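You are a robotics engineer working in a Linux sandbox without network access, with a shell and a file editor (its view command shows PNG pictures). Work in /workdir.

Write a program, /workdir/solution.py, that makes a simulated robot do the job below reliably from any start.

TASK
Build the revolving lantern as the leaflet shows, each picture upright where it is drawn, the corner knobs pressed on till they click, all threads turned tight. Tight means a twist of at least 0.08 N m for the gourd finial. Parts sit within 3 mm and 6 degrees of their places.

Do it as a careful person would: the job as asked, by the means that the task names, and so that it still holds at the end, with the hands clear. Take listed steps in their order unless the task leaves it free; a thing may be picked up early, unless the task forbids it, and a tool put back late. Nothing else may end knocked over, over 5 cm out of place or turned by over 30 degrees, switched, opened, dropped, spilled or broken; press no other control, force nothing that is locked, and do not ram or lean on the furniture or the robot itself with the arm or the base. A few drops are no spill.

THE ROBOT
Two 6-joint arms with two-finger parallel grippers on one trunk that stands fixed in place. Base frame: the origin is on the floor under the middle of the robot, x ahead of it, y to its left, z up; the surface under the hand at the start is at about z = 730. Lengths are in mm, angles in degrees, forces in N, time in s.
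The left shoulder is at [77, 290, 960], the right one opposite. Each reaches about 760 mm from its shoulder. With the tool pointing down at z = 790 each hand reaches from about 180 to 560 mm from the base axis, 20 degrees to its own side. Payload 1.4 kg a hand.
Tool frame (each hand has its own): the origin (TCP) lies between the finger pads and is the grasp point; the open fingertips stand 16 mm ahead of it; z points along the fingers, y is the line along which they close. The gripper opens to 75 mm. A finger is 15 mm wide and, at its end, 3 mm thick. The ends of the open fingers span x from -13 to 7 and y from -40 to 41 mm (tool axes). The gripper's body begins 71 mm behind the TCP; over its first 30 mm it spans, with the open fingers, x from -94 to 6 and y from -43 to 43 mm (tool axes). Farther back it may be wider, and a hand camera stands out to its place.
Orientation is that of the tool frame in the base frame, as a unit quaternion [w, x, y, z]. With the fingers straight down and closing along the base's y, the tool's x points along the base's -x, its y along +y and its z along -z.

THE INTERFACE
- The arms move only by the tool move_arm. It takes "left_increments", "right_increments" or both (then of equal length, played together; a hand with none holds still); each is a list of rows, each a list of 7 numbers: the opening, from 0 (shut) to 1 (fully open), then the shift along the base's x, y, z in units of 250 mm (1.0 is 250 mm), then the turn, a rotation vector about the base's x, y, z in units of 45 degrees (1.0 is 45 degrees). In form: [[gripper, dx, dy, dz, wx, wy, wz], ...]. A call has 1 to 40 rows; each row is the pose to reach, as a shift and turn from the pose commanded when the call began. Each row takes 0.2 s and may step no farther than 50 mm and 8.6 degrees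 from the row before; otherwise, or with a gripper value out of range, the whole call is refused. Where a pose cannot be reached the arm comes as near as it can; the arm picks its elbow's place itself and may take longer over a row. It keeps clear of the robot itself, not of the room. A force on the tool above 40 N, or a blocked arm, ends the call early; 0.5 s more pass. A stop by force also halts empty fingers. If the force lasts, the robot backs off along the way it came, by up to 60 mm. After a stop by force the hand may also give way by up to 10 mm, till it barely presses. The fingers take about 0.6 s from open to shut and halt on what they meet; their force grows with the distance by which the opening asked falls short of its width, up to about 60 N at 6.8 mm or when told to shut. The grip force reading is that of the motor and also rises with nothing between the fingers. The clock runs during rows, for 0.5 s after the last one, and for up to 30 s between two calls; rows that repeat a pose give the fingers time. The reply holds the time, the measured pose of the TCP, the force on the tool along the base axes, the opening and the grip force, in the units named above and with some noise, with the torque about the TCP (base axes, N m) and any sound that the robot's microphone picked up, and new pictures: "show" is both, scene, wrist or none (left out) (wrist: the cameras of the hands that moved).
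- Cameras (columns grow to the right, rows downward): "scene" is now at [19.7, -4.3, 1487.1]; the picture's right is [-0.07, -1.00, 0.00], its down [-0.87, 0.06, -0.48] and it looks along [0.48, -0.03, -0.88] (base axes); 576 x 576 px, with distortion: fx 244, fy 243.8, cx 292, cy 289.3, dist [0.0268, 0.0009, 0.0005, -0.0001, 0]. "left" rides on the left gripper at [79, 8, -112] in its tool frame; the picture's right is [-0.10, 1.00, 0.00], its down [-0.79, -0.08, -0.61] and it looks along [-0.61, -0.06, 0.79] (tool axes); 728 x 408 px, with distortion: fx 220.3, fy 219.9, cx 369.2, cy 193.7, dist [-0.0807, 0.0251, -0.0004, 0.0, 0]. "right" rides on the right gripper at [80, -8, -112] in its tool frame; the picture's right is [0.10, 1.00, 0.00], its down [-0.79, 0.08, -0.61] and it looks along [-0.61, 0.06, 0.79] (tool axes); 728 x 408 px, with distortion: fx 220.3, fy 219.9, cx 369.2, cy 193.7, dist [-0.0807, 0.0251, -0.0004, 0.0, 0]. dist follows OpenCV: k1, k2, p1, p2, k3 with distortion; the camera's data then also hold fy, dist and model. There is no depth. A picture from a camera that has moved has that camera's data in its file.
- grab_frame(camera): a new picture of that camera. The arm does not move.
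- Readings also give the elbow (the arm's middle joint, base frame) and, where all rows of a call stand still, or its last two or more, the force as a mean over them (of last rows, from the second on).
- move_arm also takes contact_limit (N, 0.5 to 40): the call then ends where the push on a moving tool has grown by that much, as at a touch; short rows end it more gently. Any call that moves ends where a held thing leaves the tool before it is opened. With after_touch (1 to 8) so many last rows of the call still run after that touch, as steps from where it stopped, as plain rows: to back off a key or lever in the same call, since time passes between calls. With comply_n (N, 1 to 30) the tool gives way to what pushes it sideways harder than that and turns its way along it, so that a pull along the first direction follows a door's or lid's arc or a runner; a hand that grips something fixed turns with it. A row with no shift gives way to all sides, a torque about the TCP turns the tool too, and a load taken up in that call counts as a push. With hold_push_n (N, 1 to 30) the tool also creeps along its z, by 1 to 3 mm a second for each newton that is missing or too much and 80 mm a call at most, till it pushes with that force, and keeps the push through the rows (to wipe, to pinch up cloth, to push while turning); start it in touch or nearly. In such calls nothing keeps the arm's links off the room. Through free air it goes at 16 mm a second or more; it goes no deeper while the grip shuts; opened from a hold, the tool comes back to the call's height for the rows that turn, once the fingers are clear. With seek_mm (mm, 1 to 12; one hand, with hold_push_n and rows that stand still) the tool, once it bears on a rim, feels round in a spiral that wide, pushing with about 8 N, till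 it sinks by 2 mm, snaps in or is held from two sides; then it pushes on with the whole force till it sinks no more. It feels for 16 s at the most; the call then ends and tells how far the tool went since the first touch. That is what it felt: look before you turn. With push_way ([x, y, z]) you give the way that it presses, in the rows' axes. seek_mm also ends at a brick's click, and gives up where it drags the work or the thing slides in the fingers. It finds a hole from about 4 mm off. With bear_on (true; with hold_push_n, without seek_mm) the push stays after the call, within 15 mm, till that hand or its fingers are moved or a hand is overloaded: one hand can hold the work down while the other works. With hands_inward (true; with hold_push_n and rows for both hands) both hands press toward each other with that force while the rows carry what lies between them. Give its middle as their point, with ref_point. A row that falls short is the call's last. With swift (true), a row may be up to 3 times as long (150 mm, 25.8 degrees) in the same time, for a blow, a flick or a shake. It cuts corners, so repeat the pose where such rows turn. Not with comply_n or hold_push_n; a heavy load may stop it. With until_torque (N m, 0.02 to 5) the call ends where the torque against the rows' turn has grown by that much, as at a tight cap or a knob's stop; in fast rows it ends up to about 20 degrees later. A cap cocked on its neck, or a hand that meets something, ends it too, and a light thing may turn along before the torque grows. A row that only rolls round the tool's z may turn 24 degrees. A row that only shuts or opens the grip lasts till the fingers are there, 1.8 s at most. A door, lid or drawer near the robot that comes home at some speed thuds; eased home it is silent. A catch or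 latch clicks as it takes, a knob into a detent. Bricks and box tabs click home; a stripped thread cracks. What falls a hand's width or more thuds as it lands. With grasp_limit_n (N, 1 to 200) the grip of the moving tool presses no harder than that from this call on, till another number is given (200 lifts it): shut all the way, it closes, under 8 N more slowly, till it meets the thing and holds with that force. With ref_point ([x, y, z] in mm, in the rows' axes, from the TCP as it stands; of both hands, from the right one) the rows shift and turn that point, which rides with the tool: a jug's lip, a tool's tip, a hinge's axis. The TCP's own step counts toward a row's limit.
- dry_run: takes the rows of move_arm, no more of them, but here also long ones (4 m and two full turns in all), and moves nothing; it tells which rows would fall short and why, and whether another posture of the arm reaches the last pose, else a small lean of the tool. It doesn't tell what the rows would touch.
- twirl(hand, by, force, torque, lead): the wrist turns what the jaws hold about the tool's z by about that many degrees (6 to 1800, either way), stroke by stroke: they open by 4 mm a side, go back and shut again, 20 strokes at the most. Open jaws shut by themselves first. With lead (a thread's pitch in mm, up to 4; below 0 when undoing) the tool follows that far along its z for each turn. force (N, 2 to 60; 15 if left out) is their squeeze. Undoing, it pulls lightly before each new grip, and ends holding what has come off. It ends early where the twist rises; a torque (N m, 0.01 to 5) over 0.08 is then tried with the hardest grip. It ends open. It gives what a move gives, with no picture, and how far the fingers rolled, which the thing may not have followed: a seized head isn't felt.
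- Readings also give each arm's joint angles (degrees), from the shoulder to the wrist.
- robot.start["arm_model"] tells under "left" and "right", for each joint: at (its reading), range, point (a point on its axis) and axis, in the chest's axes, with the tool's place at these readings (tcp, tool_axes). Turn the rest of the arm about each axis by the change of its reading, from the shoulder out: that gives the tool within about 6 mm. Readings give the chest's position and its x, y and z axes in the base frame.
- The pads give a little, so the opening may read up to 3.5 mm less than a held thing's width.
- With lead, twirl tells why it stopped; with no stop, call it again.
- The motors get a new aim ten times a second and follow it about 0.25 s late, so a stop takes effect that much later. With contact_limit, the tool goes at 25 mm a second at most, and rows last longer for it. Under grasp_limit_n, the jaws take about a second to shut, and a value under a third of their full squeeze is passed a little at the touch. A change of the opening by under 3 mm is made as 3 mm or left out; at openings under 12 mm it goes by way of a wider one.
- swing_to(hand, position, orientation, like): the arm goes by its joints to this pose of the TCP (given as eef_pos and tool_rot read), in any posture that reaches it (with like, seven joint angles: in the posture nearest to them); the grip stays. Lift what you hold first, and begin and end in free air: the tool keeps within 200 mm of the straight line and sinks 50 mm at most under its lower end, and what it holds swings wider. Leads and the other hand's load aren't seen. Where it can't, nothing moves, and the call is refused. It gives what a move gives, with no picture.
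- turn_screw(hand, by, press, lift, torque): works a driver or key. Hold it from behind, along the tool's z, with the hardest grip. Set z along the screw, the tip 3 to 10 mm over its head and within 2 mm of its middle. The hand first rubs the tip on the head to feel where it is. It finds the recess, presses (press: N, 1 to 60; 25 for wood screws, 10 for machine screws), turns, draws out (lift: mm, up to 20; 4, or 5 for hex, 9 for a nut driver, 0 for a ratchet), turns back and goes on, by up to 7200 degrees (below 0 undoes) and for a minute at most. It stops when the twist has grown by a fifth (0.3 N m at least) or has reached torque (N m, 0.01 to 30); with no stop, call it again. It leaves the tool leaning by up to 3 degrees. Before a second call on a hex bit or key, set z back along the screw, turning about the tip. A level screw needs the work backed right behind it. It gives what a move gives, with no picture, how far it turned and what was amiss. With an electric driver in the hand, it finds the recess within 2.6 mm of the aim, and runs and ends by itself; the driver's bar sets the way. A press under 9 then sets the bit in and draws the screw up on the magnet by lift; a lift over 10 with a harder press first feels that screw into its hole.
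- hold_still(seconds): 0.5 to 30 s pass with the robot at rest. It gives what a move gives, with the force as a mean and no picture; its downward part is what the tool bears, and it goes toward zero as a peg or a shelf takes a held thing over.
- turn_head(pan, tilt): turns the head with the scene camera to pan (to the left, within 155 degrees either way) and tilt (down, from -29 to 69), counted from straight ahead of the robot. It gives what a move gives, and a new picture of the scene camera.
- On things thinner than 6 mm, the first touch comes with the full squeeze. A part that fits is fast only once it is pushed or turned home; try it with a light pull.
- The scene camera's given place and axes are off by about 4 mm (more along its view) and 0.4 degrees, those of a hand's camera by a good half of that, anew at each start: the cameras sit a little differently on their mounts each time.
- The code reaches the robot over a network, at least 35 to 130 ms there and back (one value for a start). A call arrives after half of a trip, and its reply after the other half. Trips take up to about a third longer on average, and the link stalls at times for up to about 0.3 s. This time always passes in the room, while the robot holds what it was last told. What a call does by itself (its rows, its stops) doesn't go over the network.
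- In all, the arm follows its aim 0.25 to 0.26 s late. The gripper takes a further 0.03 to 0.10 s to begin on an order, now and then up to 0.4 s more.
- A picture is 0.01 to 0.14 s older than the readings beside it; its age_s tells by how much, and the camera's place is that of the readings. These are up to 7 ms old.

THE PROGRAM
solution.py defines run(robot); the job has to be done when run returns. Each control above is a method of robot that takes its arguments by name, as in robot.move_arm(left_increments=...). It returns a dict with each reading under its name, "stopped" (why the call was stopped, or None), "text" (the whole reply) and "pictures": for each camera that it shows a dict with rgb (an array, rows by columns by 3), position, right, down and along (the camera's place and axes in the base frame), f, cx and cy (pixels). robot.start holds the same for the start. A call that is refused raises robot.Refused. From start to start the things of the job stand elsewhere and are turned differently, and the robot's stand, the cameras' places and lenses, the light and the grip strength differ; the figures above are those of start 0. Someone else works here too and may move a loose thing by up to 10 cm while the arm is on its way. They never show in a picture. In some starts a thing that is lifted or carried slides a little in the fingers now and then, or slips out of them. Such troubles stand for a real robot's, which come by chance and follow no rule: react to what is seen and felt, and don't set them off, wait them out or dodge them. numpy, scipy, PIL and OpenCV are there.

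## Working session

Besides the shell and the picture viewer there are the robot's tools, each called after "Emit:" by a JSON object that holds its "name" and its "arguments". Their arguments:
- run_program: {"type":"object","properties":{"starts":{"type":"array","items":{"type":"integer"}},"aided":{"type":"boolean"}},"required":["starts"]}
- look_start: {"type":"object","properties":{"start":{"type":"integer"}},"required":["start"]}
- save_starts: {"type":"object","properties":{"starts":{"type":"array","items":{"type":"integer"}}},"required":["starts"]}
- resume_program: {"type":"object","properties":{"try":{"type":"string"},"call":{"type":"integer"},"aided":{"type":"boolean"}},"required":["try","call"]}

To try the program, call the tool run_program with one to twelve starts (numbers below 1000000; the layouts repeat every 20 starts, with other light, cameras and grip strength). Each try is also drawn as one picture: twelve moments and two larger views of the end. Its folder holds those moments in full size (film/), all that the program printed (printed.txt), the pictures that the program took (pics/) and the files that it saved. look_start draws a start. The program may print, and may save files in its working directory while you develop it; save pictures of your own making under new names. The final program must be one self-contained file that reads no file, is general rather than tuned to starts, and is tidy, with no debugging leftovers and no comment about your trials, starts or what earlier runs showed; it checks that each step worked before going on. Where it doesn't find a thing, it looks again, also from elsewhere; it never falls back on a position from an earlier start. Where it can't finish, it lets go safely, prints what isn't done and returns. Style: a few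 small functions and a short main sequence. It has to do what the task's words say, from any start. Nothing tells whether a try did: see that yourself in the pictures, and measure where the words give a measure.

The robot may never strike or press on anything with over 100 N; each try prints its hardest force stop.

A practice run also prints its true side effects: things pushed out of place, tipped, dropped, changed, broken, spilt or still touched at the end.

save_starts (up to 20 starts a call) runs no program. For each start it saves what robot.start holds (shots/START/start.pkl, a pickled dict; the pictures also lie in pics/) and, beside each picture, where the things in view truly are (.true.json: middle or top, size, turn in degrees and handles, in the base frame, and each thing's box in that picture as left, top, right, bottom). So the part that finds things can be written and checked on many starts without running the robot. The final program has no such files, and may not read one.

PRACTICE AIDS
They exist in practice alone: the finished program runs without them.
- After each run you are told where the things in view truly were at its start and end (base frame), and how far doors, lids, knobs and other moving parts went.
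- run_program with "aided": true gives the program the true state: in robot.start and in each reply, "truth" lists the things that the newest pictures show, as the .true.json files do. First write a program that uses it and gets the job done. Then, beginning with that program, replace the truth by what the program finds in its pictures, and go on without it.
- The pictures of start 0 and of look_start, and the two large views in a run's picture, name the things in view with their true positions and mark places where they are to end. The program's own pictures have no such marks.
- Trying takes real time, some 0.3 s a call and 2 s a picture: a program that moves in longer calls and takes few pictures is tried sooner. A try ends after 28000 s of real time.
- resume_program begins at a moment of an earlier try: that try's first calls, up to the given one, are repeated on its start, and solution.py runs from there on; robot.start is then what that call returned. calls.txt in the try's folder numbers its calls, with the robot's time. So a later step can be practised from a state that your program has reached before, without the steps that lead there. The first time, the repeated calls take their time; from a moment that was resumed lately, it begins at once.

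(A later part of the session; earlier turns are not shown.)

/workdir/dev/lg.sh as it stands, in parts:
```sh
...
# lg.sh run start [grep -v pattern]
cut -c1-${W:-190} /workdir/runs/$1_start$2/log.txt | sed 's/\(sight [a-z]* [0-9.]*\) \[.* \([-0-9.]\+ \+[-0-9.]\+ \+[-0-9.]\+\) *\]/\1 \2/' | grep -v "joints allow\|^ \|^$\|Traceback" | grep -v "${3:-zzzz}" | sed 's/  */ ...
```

```bash
cd /workdir/dev/src; cat d_arm.py e_hand.py
```

```text
# ---------------------------------------------------------------- the arms

JOINTS = [0, 1, 3, 4, 5, 6]
DOWN = pose(turn=(0, 180, 0))
OPENING = 75.
BACKLASH = np.array([.18, .08, .05, .03, .1, .06])
FRICTION = np.array([.37, 1.35, .7, .5, .72, .6])
STIFFNESS = np.array([80, 80, 80, 10, 10, 10])
PLAY = np.array([.08, .1, .1, .12, .1, .1])


class Trouble(Exception):
    """A step that did not work."""


class Lost(Trouble):
    """The lantern is not where it was."""


class Arm:
    """One arm. Its joints' true angles differ from the readings by offsets that are learnt from pictures."""

    def __init__(self, robot, side):
        self.robot, self.side = robot, side
        model, chest = robot.start['arm_model'][side], np.array(robot.start['chest position'])
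        self.zero, self.limits = np.array(model['at'])[JOINTS], np.array(model['range'], float)[JOINTS]
        self.limits += (3, -3)
        self.limits[2, 0] = 22
        self.pivots, self.axes = np.array(model['point'])[JOINTS] + chest, unit(np.array(model['axis'])[JOINTS])
        self.rest = pose(model['tcp'] + chest)
        self.rest[:3, :3] = Rotation.from_matrix(np.transpose(model['tool_axes'])).as_matrix()
        self.mount = inv(self.rest) @ Picture(robot.start['pictures'][side]).eye
        self.cast = colour_cast(robot.start['pictures'][side])
        self.read, self.sent, self.slack = self.zero.copy(), self.zero.copy(), np.zeros(6)
        self.lead, self.ways = np.array([-FRICTION, FRICTION]), np.ones(6)
        self.opening = self.width = min(robot.start[side + '_gripper_width'], OPENING)
        self.reply, self.load, self.clicked = robot.start, [], False
        # joint offsets, shift and turn of the camera on its mount, passing play of the joints, the base's place and yaw
        self.errors = np.zeros(21)
        self.spread = np.diag(np.r_[1, .8, .8, 2, 2, 3, 2, 2, 2, .2, .2, .2, PLAY, 1, 1, 1] ** 2)

    def chain(self, angles):
        """The tool's pose at these angles, and how it moves for each degree of each joint."""
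        frame, pivots, axes = np.eye(4), np.zeros((6, 3)), np.zeros((6, 3))
        for j, change in enumerate(angles - self.zero):
            pivots[j], axes[j] = carry(frame, self.pivots[j]), frame[:3, :3] @ self.axes[j]
            swing = pose(turn=self.axes[j] * change)
            swing[:3, 3] = self.pivots[j] - swing[:3, :3] @ self.pivots[j]
            frame = frame @ swing
        frame = frame @ self.rest
        return frame, np.c_[np.radians(np.cross(axes, frame[:3, 3] - pivots)), axes].T

    def offsets(self, errors=None):
        errors = self.errors if errors is None else errors
        return errors[:6] + errors[12:18] - self.slack

    def tool(self, errors=None):
        return self.chain(self.read + self.offsets(errors))[0]

    def lens(self, errors=None):
        """The camera's pose in the tool's frame."""
        errors = self.errors if errors is None else errors
        return pose(errors[6:9]) @ self.mount @ pose(turn=errors[9:12])

    def eye(self, errors=None):
        return self.tool(errors) @ self.lens(errors)

    def heading(self, point):
        """The direction from the shoulder to a point."""
        return np.degrees(np.arctan2(*(point[:2] - self.pivots[0, :2])[::-1]))

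    def solve(self, goal, angles=None):
        """The readings at which the tool truly is at goal, leaning where it must, and its miss in mm and degrees."""
        if angles is None:
            heading = self.heading(goal[:3, 3])
            roll = wrap(heading - yaw_of(goal @ pose(turn=(0, 180, 0))))
            angles = np.array([heading * self.axes[0, 2], 30, 80, 50, 90, np.clip(roll, -110, 110) * self.axes[0, 2]])
        weights, offsets, (low, high) = np.array([1, 1, 1, .7, .7, .7]), self.offsets(), self.limits.T
        for _ in range(20):
            frame, slopes = self.chain(angles + offsets)
            miss = np.r_[goal[:3, 3] - frame[:3, 3], turn_of(goal @ inv(frame))]
            slopes, free = slopes * weights[:, None], np.ones(6, bool)
            for _ in range(3):
                step = np.linalg.solve(slopes.T @ slopes * np.outer(free, free) + .01 * np.eye(6),
                                       slopes.T @ (miss * weights) * free)
                stuck = (angles <= low) & (step < 0) | (angles >= high) & (step > 0)
                if not stuck.any():
                    break
                free &= ~stuck
            if np.abs(step).max() < .004:
                break
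            angles = np.clip(angles + step * min(1, 25 / np.abs(step).max()), low, high)
        return angles, norm(miss)

    def series(self, goals, angles=None):
        """The readings for poses that are taken in turn."""
        return [angles := self.solve(goal, angles)[0] for goal in goals]

    def note(self, reply):
        """Takes in a reply; the TCP's reading refines the rounded joint angles."""
        angles = np.array(reply[self.side + '_joint angles'])[JOINTS]
        frame, slopes = self.chain(angles)
        slopes = slopes[:3]
        miss = reply[self.side + '_eef_pos'] - frame[:3, 3]
        angles = angles + slopes.T @ np.linalg.solve(slopes @ slopes.T + 6 * np.eye(3), miss)
        self.slack = np.clip(self.slack + angles - self.read, -BACKLASH, BACKLASH)
        self.read, self.reply, self.width = angles, reply, reply[self.side + '_gripper_width']
        self.clicked |= 'snap' in reply['text']

    def send(self, path, still=3, **options):
        """Plays a list of commanded joint angles, a row each."""
        path = [np.clip(angles, *(self.limits + (-2.5, 2.5)).T) for angles in path]
        rows, last = [], self.sent
        for angles in path:
            before, after = self.chain(last)[0], self.chain(angles)[0]
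            count = int(max(norm(after[:3, 3] - before[:3, 3]) / 42, norm(turn_of(after @ inv(before))) / 7.5)) + 1
            rows += list(np.linspace(last, angles, count + 1)[1:])
            last = angles
        rows += [last] * still
        while rows:
            start, steps = self.chain(self.sent)[0], []
            while rows and len(steps) < 40 and (not steps or norm(steps[-1][4:]) < 3.3):
                self.sent = rows.pop(0)
                frame = self.chain(self.sent)[0]
                steps.append([float(self.opening / OPENING), *((frame[:3, 3] - start[:3, 3]) / 250).tolist(),
                              *(turn_of(frame @ inv(start)) / 45).tolist()])
            self.note(self.robot.move_arm(**{self.side + '_increments': steps}, **options))
            hitch = self.reply['stopped'] or 'out of reach' in self.reply['text'] and 'out of reach'
            if hitch:
                self.rebase()
                raise Trouble(f'{self.side} arm stopped: {hitch}')

    def reaches(self, stops):
        """Asks the robot whether the arm keeps clear of its own body through these joint readings."""
        start, rows, turn = self.chain(self.sent)[0], [], np.zeros(3)
        for angles in (*np.linspace(self.read, stops[0], 7)[1:], *stops[1:]):
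            frame = self.chain(angles + (0, 2, 1, -.5, 0, 0))[0]
            short = turn_of(frame @ inv(start))
            turn = min(short, short - 360 * unit(short), key=lambda way: norm(way - turn))
            rows.append([.5, *((frame[:3, 3] - start[:3, 3]) / 250).tolist(), *(turn / 45).tolist()])
        return 'short' not in self.robot.dry_run(**{self.side + '_increments': rows})['text']

    def follow(self, path, free=True, still=3, **options):
        """Leads the joints' readings along path, each pushed just far enough ahead to beat its friction."""
        path = np.array([self.read, *path])
        moves = np.diff(path, axis=0)
        ways = np.zeros_like(moves)
        for i in range(len(moves)):
            ahead = path[min(i + 3, len(moves))] - path[i]
            ways[i] = np.where(np.abs(ahead) > .03, np.sign(ahead), ways[i - 1])
        leads = self.lead.mean(0) + ways * (self.lead[1] - self.lead[0]) / 2
        slack = functools.reduce(lambda slack, move: np.clip(slack + move, -BACKLASH, BACKLASH), moves, self.slack)
        self.send(path[1:] + leads, still, **options)
        self.slack = slack
        if free:
            moved = (self.read - path[max(0, len(path) - 6)]) * ways[-1] > .12
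            short = (path[-1] - self.read) * ways[-1] > .06
            change = np.clip(path[-1] - self.read, -1, 1) * np.where(moved, .4, short * .8)
            self.lead[0] += change * np.where(ways[-1] < 0, 1, .15)
            self.lead[1] += change * np.where(ways[-1] > 0, 1, .15)

    def line(self, goal, step):
        """Joint readings along the straight line from where the tool is to goal."""
        start, angles, path = self.tool(), self.read, []
        shift, turn = goal[:3, 3] - start[:3, 3], turn_of(goal @ inv(start))
        count = int(max(norm(shift), norm(turn) * 5) / step) + 1
        for share in np.arange(1, count + 1) / count:
            frame = pose(turn=turn * share) @ start
            frame[:3, 3] = start[:3, 3] + shift * share
            angles, miss = self.solve(frame, angles)
            path.append(angles)
        if miss > 15:
            raise Trouble(f'{self.side} arm cannot reach {goal[:3, 3].round()}')
        return path

    def move(self, goal, step=15., **options):
        """Goes straight to goal, slowing down at the end."""
        path = self.line(goal, step)
        last = path[-2] if len(path) > 1 else self.read
        self.follow(path[:-1] + [last + (path[-1] - last) * share for share in (.5, .8, 1)], **options)

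    def gap(self, tool, cloud, width, load=()):
        """How far the hand and its load keep from the points of cloud, the robot's stand and the trays."""
        bodies = [*hand(width), (HOUSING, at()), *load]
        own = np.vstack([carry(tool @ frame, piece.corners) for shape, frame in bodies[2:] for piece in shape.pieces])
        skin = np.vstack([own, carry(tool, HOUSING.cloud[::5]), carry(tool, PALM.cloud[::15])])
        gaps = [own[:, 2].min() - TRAY] + [piece.gap(skin).min() for piece in STAND.pieces]
        cloud = cloud[norm(cloud - tool[:3, 3]) < 260]
        if len(cloud):
            gaps += [piece.gap(carry(inv(tool @ frame), cloud)).min() for shape, frame in bodies for piece in shape.pieces]
        return min(gaps)

    def route(self, stops):
        """Joint readings for each row of a way through stops, eased at each."""
        path = []
        for start, end in zip(stops, stops[1:]):
            before, after = self.chain(start)[0], self.chain(end)[0]
            rows = max(np.abs((end - start) / (5, 5, 6, 7, 7, 7.5)).max(), norm(turn_of(after @ inv(before))) / 7,
                       norm(after[:3, 3] - before[:3, 3]) / 38)
            if rows > .02:
                speeds = np.minimum(np.arange(1., rows + 3.5), 3)
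                speeds = np.minimum(speeds, speeds[::-1])
                path += [start + (end - start) * share for share in np.cumsum(speeds) / speeds.sum()]
        return path or [stops[-1]]

    def raised(self, angles, height):
        frame = self.chain(angles + self.offsets())[0]
        return angles if frame[2, 3] > height else self.solve(at(z=height - frame[2, 3]) @ frame, angles)[0]

    def swing(self, end, cloud=np.zeros((0, 3))):
        """Goes by the joints, as high as it takes to clear the points of cloud."""
        def gaps(path):
            return [self.gap(self.chain(angles + self.offsets())[0], cloud, max(self.width, self.opening), self.load)
                    for angles in path]

        wanted, best = min(22, min(gaps([self.read, end])) - 1), None
        low = min(self.chain(angles)[0][2, 3] for angles in (self.read, end))
        for height in np.r_[0, np.arange(low + 40, 1130, 35)]:
            path = self.route([self.read, self.raised(self.read, height), self.raised(end, height), end])
            fine = np.vstack([np.linspace(a, b, 3)[1:] for a, b in zip([self.read, *path], path)])
            least = min(gaps(fine))
            if best is None or least > best[0]:
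                best = least, path
            if least >= wanted:
                break
        log('swing', self.side, round(wanted), round(best[0]), round(height), len(best[1]))
        if best[0] < min(wanted, 5):
            raise Trouble(f'{self.side} arm finds no free way')
        self.follow(best[1])

    def stoop(self, goal, point, axis=(0, 0, 1), rise=28.):
        """Brings a point of the tool straight along axis until the tool is at goal.

        On the way the tool turns a little about that point, so that every joint is under way and none sticks.
        """
        end = self.solve(goal, self.read)[0]
        slopes = self.chain(end + self.offsets())[1]
        turns = np.array(list(itertools.product(np.arange(-2, 2.1, .5), repeat=3)))
        twists = np.c_[np.radians(np.cross(goal[:3, :3] @ point, turns)) - rise * np.array(axis), turns]
        moves = np.linalg.solve(slopes.T @ slopes + .002 * np.eye(6), slopes.T @ twists.T).T
        merits = np.abs(moves).min(1).clip(max=1.1) - .06 * norm(turns) + .3 * (moves * self.ways > 0).all(1)
        move = moves[merits.argmax()]
        self.ways = np.sign(move)
        path = end + self.ways * BACKLASH - self.slack - np.linspace(1, 0, int(rise / 4) + 1)[:, None] * move
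        back = np.array(self.route([self.read, path[0]])) + np.where(path[0] > self.read, self.lead[1], self.lead[0])
        self.send([*back, *(path + np.where(move > 0, self.lead[1], self.lead[0]))])
        self.slack = self.ways * BACKLASH
        log('   stoop', move, path[-1] - self.read)

    def loaded(self, angles, force, point=(0, 0, 0)):
        """The angles to ask for, so that the joints' springs bear down on a point of the tool with a force."""
        frame, slopes = self.chain(angles + self.offsets())
        levers = slopes[2] + np.radians(np.cross(slopes[3:].T, frame[:3, :3] @ point))[:, 2]
        return angles - force * np.degrees(np.degrees(levers) / 1000 / STIFFNESS)

    def press(self, point, forces, **options):
        self.send([self.loaded(self.read, force, point) for force in forces], **options)

    def rebase(self):
        """Makes the commanded pose a known one again, after the robot has changed it by itself."""
        self.sent = self.read.copy()
        frame = self.chain(self.sent)[0]
        self.note(self.robot.swing_to(hand=self.side, position=frame[:3, 3].tolist(), like=np.insert(self.sent, 2, 0).tolist(),
                                      orientation=np.roll(Rotation.from_matrix(frame[:3, :3]).as_quat(), 1).tolist()))

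    def grip(self, width, **options):
        """Moves the fingers, with the arm's joints eased so that they stay where they are."""
        self.opening = width
        self.send([self.read + self.lead.mean(0)], still=6, **options)
        return self.width

    def photo(self):
        return Picture(self.robot.grab_frame(camera=self.side)['pictures'][self.side], self.cast)

    def site(self, errors=None):
        """The lantern's frame, on the deck of its base."""
        x, y, yaw = (self.errors if errors is None else errors)[18:]
        return at(x, y, DECK, yaw)

    def expect(self, site, shift, turn):
        """Forgets where the lantern was."""
        self.errors[18:] = *site[:2, 3], yaw_of(site)
        self.spread[18:], self.spread[:, 18:] = 0, 0
        self.spread[18:, 18:] = np.diag([shift, shift, turn]) ** 2

    def sight(self, picture, shape, covers=(), drift=0.):
        """Learns from a picture of the lantern, which may have drifted by some mm. Tells whether it was seen."""
        self.errors[12:18], self.spread[12:18], self.spread[:, 12:18] = 0, 0, 0
        self.spread += np.diag(np.r_[np.zeros(12), PLAY, drift, drift, drift / 2] ** 2)
        covers = [(cover, inv(self.lens()) @ frame) for cover, frame in [*covers, *hand(self.width)]]
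        change, spread, share = find(picture, shape, lambda x: inv(self.eye(self.errors + x)) @ self.site(self.errors + x),
                                     self.spread, covers)
        log('sight', self.side, round(share, 2), self.errors + change)
        if share > .45:
            self.errors, self.spread = self.errors + change, spread
        return share > .45


# ---------------------------------------------------------------- kinds of parts, and how to grip them

PINCH = (2, 0, 9)


@dataclasses.dataclass(eq=False)
class Kind:
    """How a kind of part is handled; heights are in its own frame."""
    name: str
    shape: Shape
    period: float               # it is gripped and set alike after this turn about z
    pinch: float                # height of the grip
    width: float                # what the jaws then hold
    opening: float
    squeeze: float
    pitches: tuple              # how far the fingers may lean from the vertical, the best first
    depth: float                # how far it goes down into its seat
    lean: float = .3            # how crooked it may stand
    holder: Shape = Shape([])
    shifts: tuple = ((0, 0),)   # places of the grip, ahead and up, the best first
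    aside: float = 0.           # how far from its side it is looked at
    front: Shape = None         # what the camera sees of it in the hand, if not all
    skirt: float = 0.           # how far it reaches down past the part of it that enters
    peek: float = 0.            # how far aside it is held to bring the lantern into view
    proud: float = 0.           # how far it stays above its seat until it is pressed or turned home
    traced: bool = False        # whether its edges help to find the lantern afterwards


KINDS = {kind.name: kind for kind in (
    Kind('candle', CANDLE, 15, 24, 38, 58, 15, (0, 15, -15, 30, -25), 12),
    Kind('spindle', SPINDLE, 15, 78, 12, 36, 30, (20, 10, 30, 0, 40, -10), 12, 1., SPINDLE_HOLDER),
    Kind('drum', DRUM, 15, 61, 14, 32, 20, (0, 15, 30, 45), 23, shifts=((-1.5, 0),), skirt=53),
    Kind('wheel', WHEEL, 15, 16, 14, 32, 20, (0, 15, 30), 12, shifts=((-1, 0),)),
    Kind('post', POST, 90, 108, 18, 40, 40, (20, 30, 10, 0, 40), 12, 1., POST_HOLDER, ((0, 0), (0, 15)), traced=True),
    *(Kind(name, PANELS[tint], 180, 113, 3, 28, 30, (37, 44, 30, 50, 23), 126, 3., RACK, ((0, 0), (12, 0), (-20, 0)),
           aside=60, front=STILE, traced=True)
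      for name, tint in (('star panel', red), ('carp panel', gold), ('moon panel', blue), ('lotus panel', green))),
    Kind('roof', ROOF, 90, 17, 16.5, 36, 50, (0, 15, 30, 40), 22, peek=150, traced=True),
    Kind('knob', KNOB, 15, 12, 18, 38, 40, (0, 10, 20, 30, 40, -10), 14, proud=2.5),
    Kind('finial', FINIAL, 15, 9, 24.5, 44, 20, (0, 10, -10), 8, shifts=((-2, 0),), proud=6))}


@dataclasses.dataclass(eq=False)
class Part:
    kind: Kind
    frame: np.ndarray           # where it stands, or stood before it was taken
    taken: np.ndarray = None    # its frame in the tool's as it was gripped
    held: np.ndarray = None     # the same now, while it is in the hand


@dataclasses.dataclass(order=True)
class Plan:
    """A way to move a part: its frame and its seat as turned for the grip, which is given in its frame."""
    effort: float
    frame: np.ndarray = dataclasses.field(compare=False)
    grip: np.ndarray = dataclasses.field(compare=False)
    seat: np.ndarray = dataclasses.field(compare=False)
    look: np.ndarray = dataclasses.field(compare=False)


def aim(point, yaw, pitch=0., back=0., lean=0.):
    """The tool's pose with the fingertips' pinch on a point or back from it, pitched towards yaw."""
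    return at(*point, yaw) @ pose(turn=(lean, -pitch, 0)) @ DOWN @ at(z=-back) @ at(*-np.array(PINCH))


def effort(arm, goals, cloud, width, strict):
    """How awkward it is for the arm to take these poses in turn."""
    total, angles = 0, None
    for goal in goals:
        angles, miss = arm.solve(goal, angles)
        room = np.minimum(angles - arm.limits[:, 0], arm.limits[:, 1] - angles)
        total += strict * miss + (np.maximum(10 - room, 0) ** 2).sum() / 10 + abs(angles[5]) / 60
        total += max(angles[2] - 134, 0) ** 2 / 4 + max(55 - angles[2], 0) ** 2 / 30
        if miss > 15:
            return total + 1000
        total += max(12 - arm.gap(arm.chain(angles + arm.offsets())[0], cloud, width), 0) ** 2
    return total


def plans(arm, part, seat, cloud):
    """Ways to grip a part and to set it into a seat of the lantern, the easiest first."""
    kind, found, yaws = part.kind, [], np.arange(0, 360, max(part.kind.period, 30))
    for (rank, pitch), (place, (along, up)) in itertools.product(enumerate(kind.pitches), enumerate(kind.shifts)):
        if len(found) > 8 and min(found).effort < 3 * (rank + place):
            continue
        grip = aim((along, 0, kind.pinch + up), 0, pitch)
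        sets = [effort(arm, [arm.site() @ seat @ at(z=rise, yaw=yaw) @ grip for rise in (kind.depth + kind.skirt + 30, 0)],
                       cloud, kind.width + 12, 80) for yaw in yaws]
        for yaw in yaws if min(sets) < 1000 else ():
            frame = part.frame @ at(yaw=yaw)
            take = effort(arm, [frame @ grip, at(z=18) @ frame @ grip], cloud, kind.opening, 15)
            if take < 1000:
                look, side = min((effort(arm, [frame @ grip @ at(0, side, -70)], cloud, kind.opening, 3), side)
                                 for side in {kind.aside, -kind.aside})
                found.append(Plan(take + look / 2 + min(sets) + 3 * (rank + place), frame, grip,
                                  seat @ at(yaw=yaws[np.argmin(sets)]), frame @ grip @ at(0, side, -70)))
    return sorted(found)


def locate(arm, picture, shape, frame, sigmas, covers=(), pivot=0.):
    """Refines a shape's frame from a picture, all in the tool's frame. Returns it and the share of edges found."""
    back = inv(arm.lens())

    def moved(x):
        return frame @ at(z=pivot) @ pose(x[:3], x[3:]) @ at(z=-pivot)

    covers = [(cover, back @ place) for cover, place in [*covers, *hand(arm.width)]]
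    x, _, share = find(picture, shape, lambda x: back @ moved(x), np.diag(np.square(sigmas)), covers)
    log('locate', round(share, 2), x)
    return moved(x), share
```

```bash
cd /workdir/dev/src; cat f_bench.py g_steps.py h_main.py
```

```text
# ---------------------------------------------------------------- the bench: what stands where

PARK = np.array([-40, 5, 85, 80, 90, -20.])
HANDY = (350, -55)


def grid(z, spacing=5.):
    """Points over the part of the table that the arms reach."""
    x, y = np.meshgrid(np.arange(150, 720, spacing), np.arange(-720, 560, spacing), indexing='ij')
    return np.stack([x, y, np.full(x.shape, z)], -1)


class Bench:
    """The arms, the loose parts, and the lantern as far as it is built."""

    def __init__(self, robot):
        self.robot, self.arms = robot, [Arm(robot, side) for side in ('left', 'right')]
        self.cast = colour_cast(robot.start['pictures']['scene'])
        self.loose, self.lantern, self.busy = None, BASE, None

    def cloud(self, arm, but=None):
        """Points on all that is in the arm's way; before the survey, on all that might be."""
        if self.loose is None:
            points = grid(895., 25.).reshape(-1, 3)
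            others = [points[norm(points[:, :2] - arm.site()[:2, 3]) > 190]]
        else:
            others = [carry(part.frame, part.kind.shape.cloud) for part in self.loose if part is not but and part.held is None]
        return np.vstack([carry(arm.site(), self.lantern.cloud), *others])

    def nearest(self, point):
        return min(self.arms, key=lambda arm: norm(arm.pivots[0, :2] - point[:2]))

    def park(self, but=None):
        for arm in self.arms:
            if arm is not but and np.abs(arm.read - PARK).max() > 10:
                arm.swing(PARK, self.cloud(arm))
        self.busy = but

    def overview(self):
        self.park()
        return Picture(self.robot.grab_frame(camera='scene')['pictures']['scene'], self.cast)

    def peer(self, arm, goal):
        """A picture by the open hand at goal, or None if it cannot get there."""
        (angles, miss), cloud = arm.solve(goal), self.cloud(arm)
        self.park(arm)
        if miss < 60 and arm.gap(arm.chain(angles + arm.offsets())[0], cloud, OPENING, arm.load) > 20 and arm.reaches([angles]):
            arm.opening = arm.opening if arm.load else OPENING
            arm.swing(angles, cloud)
            return arm.photo()
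        log('no view', goal[:3, 3], round(miss))

    def view(self, arm, turn=0., pitch=25., back=80., lean=0., drift=1.):
        """Looks at the lantern, turned from the arm's own side. Tells whether it was seen."""
        top = arm.site()[:3, 3] + (0, 0, self.lantern.cloud[:, 2].max())
        picture = self.peer(arm, aim(top, arm.heading(top) + turn, pitch, back, lean))
        return picture is not None and arm.sight(picture, self.lantern, arm.load, drift)

    def learn(self, arm, views):
        """Learns the arm's errors from views of the base."""
        if sum(self.view(arm, *view, drift=0.) for view in views) < 2:
            raise Trouble(f'the {arm.side} hand does not see the base')

    def watch(self, arm):
        """Makes sure where the lantern is."""
        if not any(self.view(arm, turn, pitch, drift=drift) for turn, pitch, drift in ((0, 25, 1.5), (25, 35, 5), (-25, 15, 8))):
            raise Lost('the lantern is not where it was')

    def find_lantern(self):
        """Finds the lantern in the head's picture, which it returns."""
        picture = self.overview()
        if self.loose is None:
            picture.claim(ROOF, hunt(picture, ROOF, red, 90, grid(TRAY).reshape(-1, 3), 1)[0][1])
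        for part in self.loose or ():
            picture.claim(part.kind.shape, part.frame)
        spots, before = grid(DECK).reshape(-1, 3), self.arms[1].site()
        if self.lantern is not BASE:
            spots = spots[norm(spots - before[:3, 3]) < 130]
        score, frame = hunt(picture, self.lantern, red, 360, spots, 1)[0]
        if self.lantern is not BASE:
            frame = at(*frame[:3, 3], yaw_of(before) + wrap(yaw_of(inv(before) @ frame), 90))
        log('lantern', round(score, 2), frame[:2, 3], yaw_of(frame))
        for arm in self.arms:
            arm.expect(frame, 4, 3)
        return picture

    def survey(self, names):
        pictures = [self.overview()]
        for arm in self.arms:
            side = np.sign(arm.pivots[0, 1])
            for x, y, yaw in ((300, 230, -10), (300, 420, 10)):
                picture = self.peer(arm, aim((x, side * y, 935), side * yaw))
                if picture:
                    picture.eye = arm.eye()
                    pictures.append(picture)
        self.loose = identify(pictures, self, names)


# ---------------------------------------------------------------- taking and setting a part

def spot(bench, arm, part, shape, shift, turn):
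    """Looks at a part that stands before the open hand, and notes where it is."""
    kind, back = part.kind, inv(arm.tool())
    covers = [(other.kind.shape, back @ other.frame) for other in bench.loose
              if other is not part and norm(other.frame[:3, 3] - part.frame[:3, 3]) < 160]
    sigmas = *shift, 1, kind.lean, kind.lean if kind.period < 180 else .2, turn if kind.period > 15 else .01
    seen, share = locate(arm, arm.photo(), shape, back @ part.frame, sigmas, covers)
    if share < .4:
        raise Trouble(f'the {kind.name} is not where it was')
    part.frame = arm.tool() @ seen


def approach(bench, arm, part, seat, skip):
    """Brings the open hand before the part and looks at it closely. Returns the plan for it."""
    kind = part.kind
    for shift, turn in ((9, 20 if kind.period == 90 and kind.holder.solids else 4), (4, 4), (4, 4)):
        usable = (plan for plan in plans(arm, part, seat, bench.cloud(arm, part))[:12]
                  if arm.reaches(arm.series([plan.look, plan.frame @ plan.grip]))
                  and arm.reaches(arm.series([arm.site() @ plan.seat @ at(z=rise) @ plan.grip for rise in (kind.depth + 30, 0)])))
        choice = list(itertools.islice(usable, skip + 1))
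        if not choice:
            raise Trouble(f'the {kind.name} is out of reach')
        plan, arm.opening = choice[-1], kind.opening
        log('plan', round(plan.effort), 'pitch', round(np.degrees(np.arccos(-plan.grip[2, 2]))), plan.grip[:3, 3], 'yaws', round(yaw_of(plan.frame)), round(yaw_of(plan.seat)), arm.solve(plan.frame @ plan.grip)[0])
        arm.swing(arm.solve(plan.look)[0], bench.cloud(arm))
        part.frame = plan.frame
        spot(bench, arm, part, kind.shape + kind.holder, (shift, shift), turn)
        change = inv(plan.frame) @ part.frame
        if norm(change[:3, 3]) < 12 and (kind.period == 15 or abs(yaw_of(change)) < 6):
            return plan
    raise Trouble(f'the {kind.name} does not stand still')


def holds(arm, kind):
    return max(kind.width - 2.9, 1.2) < arm.width < kind.width + 1.5


def regard(bench, arm, part, lantern=True):
    """Looks at the part in the hand, which may have slid, and at the lantern."""
    kind, picture, covers = part.kind, arm.photo(), [(bench.lantern, inv(arm.tool()) @ arm.site())]
    if not holds(arm, kind):
        raise Trouble(f'the {kind.name} is not in the hand as it should be')
    (firm, share), (slid, better) = (locate(arm, picture, kind.front or kind.shape, part.taken, sigmas, covers, kind.pinch)
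                                     for sigmas in ((1, .6, 1, .3, 1, .3), (1.5, .6, 5, .3, 5, .3)))
    if max(share, better) > .4:
        part.held = slid if better > share + .1 else firm
    arm.load = [(kind.shape, part.held)]
    if lantern and not arm.sight(picture, bench.lantern, arm.load, drift=.7):
        raise Lost('the lantern is not where it was')


def take(bench, arm, part, grip):
    """Looks at the part once more from just above, grips it and lifts it off its place."""
    kind, nudge = part.kind, np.zeros(3)
    above = np.clip(kind.shape.cloud[:, 2].max() - kind.pinch + 10, 14, 36)
    for back in (above, 0, 0, 0):
        goal = part.frame @ grip @ at(z=-back)
        arm.stoop(at(*nudge) @ goal, PINCH, -goal[:3, 2])
        lag = carry(goal, PINCH) - carry(arm.tool(), PINCH)
        nudge += lag.clip(-5, 5) * .8
        log('at grip', back, lag)
        if back:
            spot(bench, arm, part, kind.front or kind.shape + kind.holder, (.5 if kind.front else 2, 2), 1)
        elif norm(lag) < 2.2:
            break
    width = arm.grip(0, grasp_limit_n=kind.squeeze)
    log('gripped', kind.name, width, arm.reply[arm.side + '_gripper_force'], (inv(goal) @ arm.tool())[:3, 3])
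    arm.clicked = False
    if not holds(arm, kind):
        raise Trouble(f'the fingers missed the {kind.name}')
    held = inv(arm.tool()) @ part.frame
    if kind.period > 15:
        held = at(*PINCH) @ pose(turn=turn_of(inv(held @ grip)) * (1, 0, 1)) @ at(*-np.array(PINCH)) @ held
    part.held = part.taken = at(y=-carry(held, carry(grip, PINCH))[1]) @ held
    arm.move(at(z=25) @ goal, 6)
    regard(bench, arm, part, lantern=False)


def insert(bench, arm, part, seat):
    """Sets the held part into its seat, as far as it goes without force.

    It is lowered only a little past the rim at first. If it rests there, it is looked at, lifted and aimed afresh.
    """
    kind, nudge, bias, rests = part.kind, np.zeros(3), np.zeros(3), 0
    tip = (0, 0, kind.skirt)

    def goal(shift):
        return at(*shift + nudge - bias) @ arm.site() @ seat @ inv(part.held)

    def place():
        return carry(arm.tool() @ part.held, tip) + bias - carry(arm.site() @ seat, tip)

    def lower(shift, afresh):
        if afresh:
            arm.stoop(goal(shift), carry(part.held, tip))
        else:
            arm.move(goal(shift), 6, free=False)
        log('lower', shift, 'lag', place() - shift, turn_of(arm.tool() @ part.held @ inv(arm.site() @ seat)), arm.reply[arm.side + '_ft_force'])
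        return place() - shift

    up = np.array([0, 0, 1.])
    over = up * (kind.depth + kind.skirt + 30)
    if kind.peek:
        arm.swing(arm.solve(goal(over + unit(arm.pivots[0] * (0, 1, 0)) * kind.peek))[0], bench.cloud(arm))
        regard(bench, arm, part)
    arm.swing(arm.solve(goal(over))[0], bench.cloud(arm))
    regard(bench, arm, part, not kind.peek)
    if kind.skirt:
        arm.move(goal(up * (kind.depth + 30)), 8)
    for _ in range(3):
        lag = lower(up * (kind.depth + 5), True)
        nudge -= lag.clip(-5, 5) * .8
        regard(bench, arm, part, not kind.peek)
        log('hover', place())
        if norm(lag) < 2.5 and norm(place()[:2]) < 3.5:
            break
    for turn in range(14):
        aside = carry(at(yaw=137.5 * turn), (.8 * np.sqrt(max(turn - 1, 0)), 0, 0))
        for stage, height in enumerate(np.unique(np.maximum(kind.depth - np.array([6, 13, 999]), kind.proud - 3))[::-1]):
            lag = lower(aside + up * height, stage == 0)
            if lag[2] > 3.2:
                break
        if place()[2] < kind.proud + np.clip((kind.depth - kind.proud) / 2, 4, 8):
            return
        regard(bench, arm, part, not kind.peek)
        log('STUCK', place())
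        if place()[2] < kind.depth - 5:
            arm.move(goal(up * (kind.depth + 5)), 6)
        else:
            sight = carry(arm.tool() @ part.held, tip) - arm.eye()[:3, 3]
            rests += 1
            bias += sight / sight[2] * np.clip(kind.depth - place()[2], -3, 3) / min(rests, 2)
            nudge[:2] -= lag[:2].clip(-3, 3) * .5
    raise Trouble(f'the {kind.name} does not go into its seat')


def withdraw(arm, opening, rise=60.):
    """Opens the fingers and draws them off upward."""
    arm.load = []
    arm.grip(max(opening, arm.opening))
    arm.move(at(z=rise) @ arm.tool(), 8)


def let_go(arm, part):
    arm.follow([arm.read], free=False)
    withdraw(arm, part.kind.width + 12, 30)
    part.held = None


def put_back(bench, arm, part):
    """Returns the held part to the place it came from."""
    goal = part.frame @ inv(part.held)
    arm.swing(arm.solve(at(z=30) @ goal)[0], bench.cloud(arm))
    arm.stoop(at(z=-2) @ goal, part.held[:3, 3])
    let_go(arm, part)


def press_home(bench, arm, part, seat):
    """Presses the held knob down, harder each time, until it clicks."""
    arm.grip(0, grasp_limit_n=60)
    for force in (11, 15, 19, 23, 27, 31):
        with contextlib.suppress(Trouble):
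            arm.press(part.held[:3, 3], (force - 5, force - 2, force))
        log('press', force, (inv(arm.site() @ seat) @ arm.tool() @ part.held)[:3, 3], arm.reply[arm.side + '_ft_force'])
        if arm.clicked:
            break
    arm.press(part.held[:3, 3], (force * .5, 0))
    if not arm.clicked:
        raise Trouble('the knob did not click')


def screw_home(bench, arm, part, seat):
    """Turns the finial down, stroke by stroke, until the twist stays well over what is asked."""
    kind, twists, rise = part.kind, [], part.kind.proud

    def roll():
        return wrap(yaw_of(arm.tool() @ DOWN) - arm.heading(arm.site()[:3, 3]))

    def goal(turn=0.):
        return at(*(arm.site() @ seat)[:3, 3], yaw_of(arm.tool() @ part.held) + turn) @ at(z=rise) @ inv(part.held)

    def swivel(turn, force=0.):
        path = arm.series([goal(share) for share in np.linspace(0, turn, int(abs(turn) / 6) + 2)[1:]], arm.read)
        arm.follow([arm.loaded(angles, force) for angles in path], free=not force, still=2)

    for stroke in range(20):
        for _ in range(12):
            if roll() < -80:
                break
            rising = len(twists) > 6 and max(twists[-2:]) > np.median(twists) + .07
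            swivel(max(-15 if rising else -60, -92 - roll()), 3 if stroke else 5)
            twists.append(arm.reply[arm.side + '_ft_torque'][2])
            log('twist', round(roll()), twists[-1], arm.width, (inv(arm.site() @ seat) @ arm.tool() @ part.held)[:3, 3], arm.reply[arm.side + '_ft_force'])
            if len(twists) > 9 and sum(twist > np.median(twists) + .095 for twist in twists[-5:]) >= 3:
                return
        arm.follow([arm.read], free=False)
        arm.grip(kind.width + 14)
        part.held = inv(aim((-2, 0, kind.pinch), 0))
        swivel(90 - roll())
        picture = arm.photo()
        arm.sight(picture, bench.lantern, [(kind.shape, part.held)], drift=2)
        seen, share = locate(arm, picture, kind.shape, inv(arm.tool()) @ goal() @ part.held, (.4, .4, 1.5, .1, .1, .01))
        rise = np.clip((inv(arm.site() @ seat) @ arm.tool() @ seen)[2, 3], 0, kind.proud)
        log('finial', round(rise, 1), seen[:3, 3] - part.held[:3, 3])
        if norm((seen - part.held)[:2, 3]) > 1.5 or abs((seen - part.held)[2, 3]) > 3:
            arm.stoop(goal(), PINCH, rise=16)
        if abs(arm.grip(0, grasp_limit_n=22) - kind.width) > 2.5:
            raise Trouble('the finial is off its stud')
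    raise Trouble('the finial does not get tight')


def inspect(bench, arm, part, seat):
    """Looks whether the part that was let go stands in its seat."""
    arm.move(arm.tool() @ at(z=-50))
    picture, shape = arm.photo(), part.kind.shape
    arm.sight(picture, bench.lantern, [(shape, inv(arm.tool()) @ arm.site() @ seat)], drift=1)
    site = inv(arm.tool()) @ arm.site()
    seen, share = locate(arm, picture, shape, site @ seat, (1, 1, 3, 1, 1, 1), [(bench.lantern, site)])
    miss = inv(site @ seat) @ seen
    log('inspect', part.kind.name, round(share, 2), miss[:3, 3], turn_of(miss))


# ---------------------------------------------------------------- the base

FAR_VIEWS = ((0, 15, 190, 0), (45, 15, 160, 10), (-50, 15, 160, -10))
NEAR_VIEWS = ((-10, 25, 140, 0), (60, 0, 80, 10), (-75, 0, 100, -10))


def handy_site(picture, base):
    """A free place on the table where both arms reach the lantern well."""
    picture.free[:] = 1
    picture.claim(Shape([(block(90, 90, -24, 0), None)]), base)
    points = grid(TABLE)
    pixels = picture.pixels(carry(inv(picture.eye), points))
    hues = np.diff(np.log(cv2.blur(picture.colours(pixels), (3, 3)) + 10))
    under = look_up(picture.free, pixels) < .5
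    around = ~under & (norm(points[..., :2] - base[:2, 3]) < 125)
    bare = under | (norm(hues - np.median(hues[around], 0)) < .09)
    room = 5 * cv2.distanceTransform(cv2.medianBlur(bare.astype('u1'), 3), cv2.DIST_L2, 5)
    cost = norm(points[..., :2] - HANDY) + 10 * np.maximum(100 - room, 0)
    return points.reshape(-1, 3)[cost.argmin(), :2]


def shift_base(bench, arm, place):
    """Lifts the base by the bridge between its wells, takes it to a place, and turns it as far as the arm can."""
    site, options = arm.site(), []
    yaw = yaw_of(site)
    for side, pitch, whole, share in itertools.product((0, 180), (0, 15, -15, 30), (-yaw, np.copysign(360, yaw) - yaw), (1, .7, .4, 0)):
        grip, turn = aim((0, 0, -1), side, pitch), whole * share
        stops = [at(*site[:2, 3], DECK, yaw), at(*site[:2, 3], DECK + 22, yaw)]
        stops += [at(*place, DECK + 22, yaw + step) for step in np.linspace(0, turn, 6)] + [at(*place, DECK, yaw + turn)]
        if abs(turn) < 230:
            cost = effort(arm, [stop @ grip for stop in stops], np.zeros((0, 3)), 30, 15) + abs(pitch) / 3 + abs(turn) / 20
            options.append((cost + (share < 1) * (60 + abs(wrap(yaw + turn)) / 4), grip, stops))
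    for cost, grip, stops in sorted(options, key=lambda option: option[0])[:8]:
        if arm.reaches(arm.series([stop @ grip for stop in stops])):
            break
    log('shift', round(cost), 'pitch', round(np.degrees(np.arccos(-grip[2, 2]))), round(yaw), '->', round(yaw_of(stops[-1])), place)
    arm.opening = 50
    arm.swing(arm.solve(at(z=60) @ site @ grip)[0], bench.cloud(arm))
    if not arm.sight(arm.photo(), BASE, drift=1):
        raise Trouble('the base is not where it was')
    arm.stoop(arm.site() @ grip @ at(z=-16), PINCH)
    if not arm.sight(arm.photo(), BASE, drift=1):
        raise Trouble('the base is not where it was')
    arm.stoop(arm.site() @ grip, PINCH)
    width = arm.grip(0, grasp_limit_n=40)
    log('base width', width)
    if abs(width - 26.5) < 2.5:
        path = []
        for before, after in zip(stops, stops[1:]):
            count = int(max(norm((after - before)[:3, 3]) / (4 if after[2, 3] != before[2, 3] else 15), abs(yaw_of(inv(before) @ after)) / 6)) + 1
            for share in np.arange(1, count + 1) / count:
                path.append(at(*(before + (after - before) * share)[:3, 3], yaw_of(before) + yaw_of(inv(before) @ after) * share) @ grip)
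        arm.follow(arm.series(path, arm.read), free=False)
        log('carried', arm.width, (inv(stops[-1]) @ arm.tool() @ inv(grip))[:3, 3], arm.reply[arm.side + '_ft_force'])
        arm.expect(arm.tool() @ inv(grip), 3, 3)
    withdraw(arm, 48, 80)
    if not arm.sight(arm.photo(), BASE):
        raise Trouble('the base is not where it was put')


def set_base(bench):
    """Puts the base where both arms reach it, its plate to the far side, and lets both learn their errors on it."""
    left, right = bench.arms
    for _ in range(4):
        try:
            place = handy_site(bench.find_lantern(), right.site())
            bench.learn(right, FAR_VIEWS)
            for _ in range(4):
                if norm(right.site()[:2, 3] - place) > 20 or abs(yaw_of(right.site())) > 6:
                    shift_base(bench, right, place)
            bench.learn(right, NEAR_VIEWS)
            left.expect(right.site(), 4, 1)
            bench.learn(left, FAR_VIEWS + NEAR_VIEWS)
            return
        except Trouble as trouble:
            log('TROUBLE', trouble)
            withdraw(bench.busy, 48)
    raise Trouble('the base cannot be put in place')


# ---------------------------------------------------------------- the job

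STEPS = [*(('candle', at(*well, -12)) for well in WELLS), ('spindle', at(z=-12)), ('drum', at(z=34)), ('wheel', at(z=98)),
         *(('post', at(x, y, -12)) for y in (-60, 60) for x in (60, -60)),
         ('star panel', at(60, 0, 0, 90)), ('lotus panel', at(0, -60)), ('moon panel', at(-60, 0, 0, 90)), ('carp panel', at(0, 60)),
         ('roof', at(z=126)), *(('knob', at(x, y, 134)) for y in (60, -60) for x in (-60, 60)), ('finial', at(z=148))]
FASTEN = {'knob': press_home, 'finial': screw_home}


def recover(bench, part, seat, steps, lost):
    """After a hitch, gets clear and looks afresh where things are."""
    arm, bare = bench.busy, bench.lantern is BASE
    if part.held is not None and holds(arm, part.kind):
        height = (inv(arm.site() @ seat) @ arm.tool() @ part.held)[2, 3]
        arm.move(at(z=max(part.kind.depth + part.kind.skirt + 25 - height, 10)) @ arm.tool(), 8)
        if lost and bare:
            put_back(bench, arm, part)
    elif arm:
        part.held = None
        withdraw(arm, part.kind.opening)
    if lost:
        set_base(bench) if bare else bench.find_lantern()
    if part.held is None:
        bench.survey([name for name, _ in steps])


def install(bench, steps):
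    """Does the first of the steps."""
    (name, seat), part, hitch = steps[0], None, None
    log('=====', name)
    for attempt in range(6):
        try:
            if hitch:
                recover(bench, part, seat, steps, isinstance(hitch, Lost))
            if part is None or part.held is None:
                part = min((part for part in bench.loose if part.kind.name == name), key=lambda part: part.frame[0, 3])
                arm, kind = bench.nearest(part.frame[:3, 3]), part.kind
                if bench.busy is not arm or hitch:
                    bench.watch(arm)
                plan = approach(bench, arm, part, seat, attempt // 2)
                take(bench, arm, part, plan.grip)
            insert(bench, arm, part, plan.seat)
            if name in FASTEN:
                FASTEN[name](bench, arm, part, plan.seat)
            let_go(arm, part)
            inspect(bench, arm, part, plan.seat)
            bench.loose.remove(part)
            bench.lantern += kind.shape.moved(plan.seat, kind.traced)
            return
        except Trouble as trouble:
            log('TROUBLE', trouble)
            hitch = trouble
    raise Trouble(f'the {name} cannot be fitted')


def run(robot):
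    bench, steps = Bench(robot), list(STEPS)
    set_base(bench)
    bench.survey([name for name, _ in steps])
    while steps:
        install(bench, steps)
        steps.pop(0)
    bench.park()
```

```bash
cd /workdir/dev; for s in 2 3 4 5 6 7 9 11 13 17; do echo "== $s: $(grep -c . ../runs/035_start$s/log.txt) $(tail -1 ../runs/035_start$s/log.txt)"; grep "=====\|TROUBLE\|STUCK" ../runs/035_start$s/log.txt | sed 's/===== //; s/STUCK.*/S/; s/\[\([0-9]*\)|\([0-9]*\)\] /\1:/' | cut -c1-50| tr '\n' ' '; echo; done
```

```text
== 2: 542 [396|872] real 755.0710842609406 cpu 100.843347841
80:candle 102:candle 124:spindle 140:S 148:drum 173:wheel 197:post 221:S 223:S 231:post 255:post 277:post 299:star panel 315:S 317:S 319:S 321:S 323:S 325:S 328:S 330:S 332:S 334:S 342:lotus panel 348:TROUBLE the lotus panel is not where it was 385:S 387:S 391:TROUBLE the lantern is not where it was 396:TROUBLE the lantern is not where it was 
== 3: 448 [341|726] real 627.8230528831482 cpu 82.71112776
67:candle 89:candle 113:spindle 139:drum 168:wheel 190:post 214:S 216:S 218:S 226:post 244:S 252:post 268:S 276:post 298:star panel 322:lotus panel 336:TROUBLE the lantern is not where it was 341:TROUBLE the lantern is not where it was 
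== 4: 717 [433|962] real 943.2664504051208 cpu 134.892291403
67:candle 89:candle 113:spindle 135:S 143:drum 170:wheel 192:post 216:S 218:S 220:S 222:S 224:S 226:S 228:S 230:S 232:S 234:S 236:S 238:S 240:S 242:S 242:TROUBLE the post does not go into its seat 253:S 260:post 284:post 305:S 307:S 309:S 311:S 319:post 341:star panel 359:S 361:S 369:lotus panel 385:S 387:S 389:S 391:S 393:S 395:S 398:S 400:S 402:S 404:S 406:S 409:S 411:S 413:S 413:TROUBLE the lotus panel does not go into its s 420:S 422:S 424:S 428:TROUBLE the lantern is not where it was 433:TROUBLE the lantern is not where it was 
== 5: 516 [371|802] real 694.2566561698914 cpu 96.663758782
66:candle 92:candle 114:spindle 136:drum 159:wheel 177:S 185:post 209:S 217:post 241:S 243:S 251:post 279:post 299:S 301:S 303:S 311:star panel 344:lotus panel 366:TROUBLE the lantern is not where it was 371:TROUBLE the lantern is not where it was 
== 6: 310 [336|611] real 439.51005482673645 cpu 48.045468866
66:candle 90:candle 111:spindle 138:drum 163:wheel 185:post 193:TROUBLE the post is not where it was 218:TROUBLE the post is not where it was 246:TROUBLE the post is not where it was 274:TROUBLE the post is not where it was 305:TROUBLE the post is not where it was 336:TROUBLE the post is not where it was 
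== 7: 598 [509|951] real 777.1348266601562 cpu 104.333287943
68:candle 72:TROUBLE the candle is not where it was 118:candle 144:spindle 164:S 166:S 168:S 170:S 178:drum 182:TROUBLE the drum is not where it was 206:TROUBLE the drum is not where it was 232:TROUBLE the drum is not where it was 258:TROUBLE the drum is not where it was 314:wheel 340:post 364:S 366:S 368:S 370:S 372:S 374:S 376:S 378:S 386:post 414:post 442:post 468:star panel 490:S 492:S 494:S 496:S 498:S 500:S 504:TROUBLE the lantern is not where it was 509:TROUBLE the lantern is not where it was 
== 9: 611 [414|911] real 820.16379570961 cpu 110.748618673
78:candle 104:candle 125:spindle 147:drum 172:wheel 198:post 222:S 224:S 226:S 228:S 230:S 232:S 234:S 236:S 244:post 268:post 290:post 311:star panel 327:S 329:S 331:S 333:S 336:S 338:S 341:S 343:S 345:S 347:S 349:S 351:S 353:S 355:S 355:TROUBLE the star panel does not go into its se 372:lotus panel 388:S 396:moon panel 409:TROUBLE the lantern is not where it was 414:TROUBLE the lantern is not where it was 
== 11: 491 [348|778] real 686.3684043884277 cpu 88.596091575
67:candle 91:candle 115:spindle 139:drum 164:wheel 187:post 211:S 219:post 243:post 259:S 267:post 289:star panel 309:S 312:S 314:S 316:S 318:S 320:S 322:S 330:lotus panel 343:TROUBLE the lantern is not where it was 348:TROUBLE the lantern is not where it was 
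== 13: 460 [382|847] real 692.4478054046631 cpu 85.844394047
80:candle 102:candle 124:spindle 146:drum 152:TROUBLE the drum is not where it was 195:wheel 218:post 244:post 268:post 290:post 314:star panel 337:lotus panel 354:S 356:S 364:moon panel 377:TROUBLE the lantern is not where it was 382:TROUBLE the lantern is not where it was 
== 17: 573 [430|912] real 786.9527308940887 cpu 108.595041057
69:candle 89:S 97:candle 123:spindle 149:drum 176:wheel 203:post 233:S 241:post 263:S 271:post 299:post 319:S 321:S 329:star panel 361:lotus panel 382:S 384:S 386:S 388:S 390:S 392:S 394:S 396:S 398:S 400:S 408:moon panel 425:TROUBLE the lantern is not where it was 430:TROUBLE the lantern is not where it was 
```

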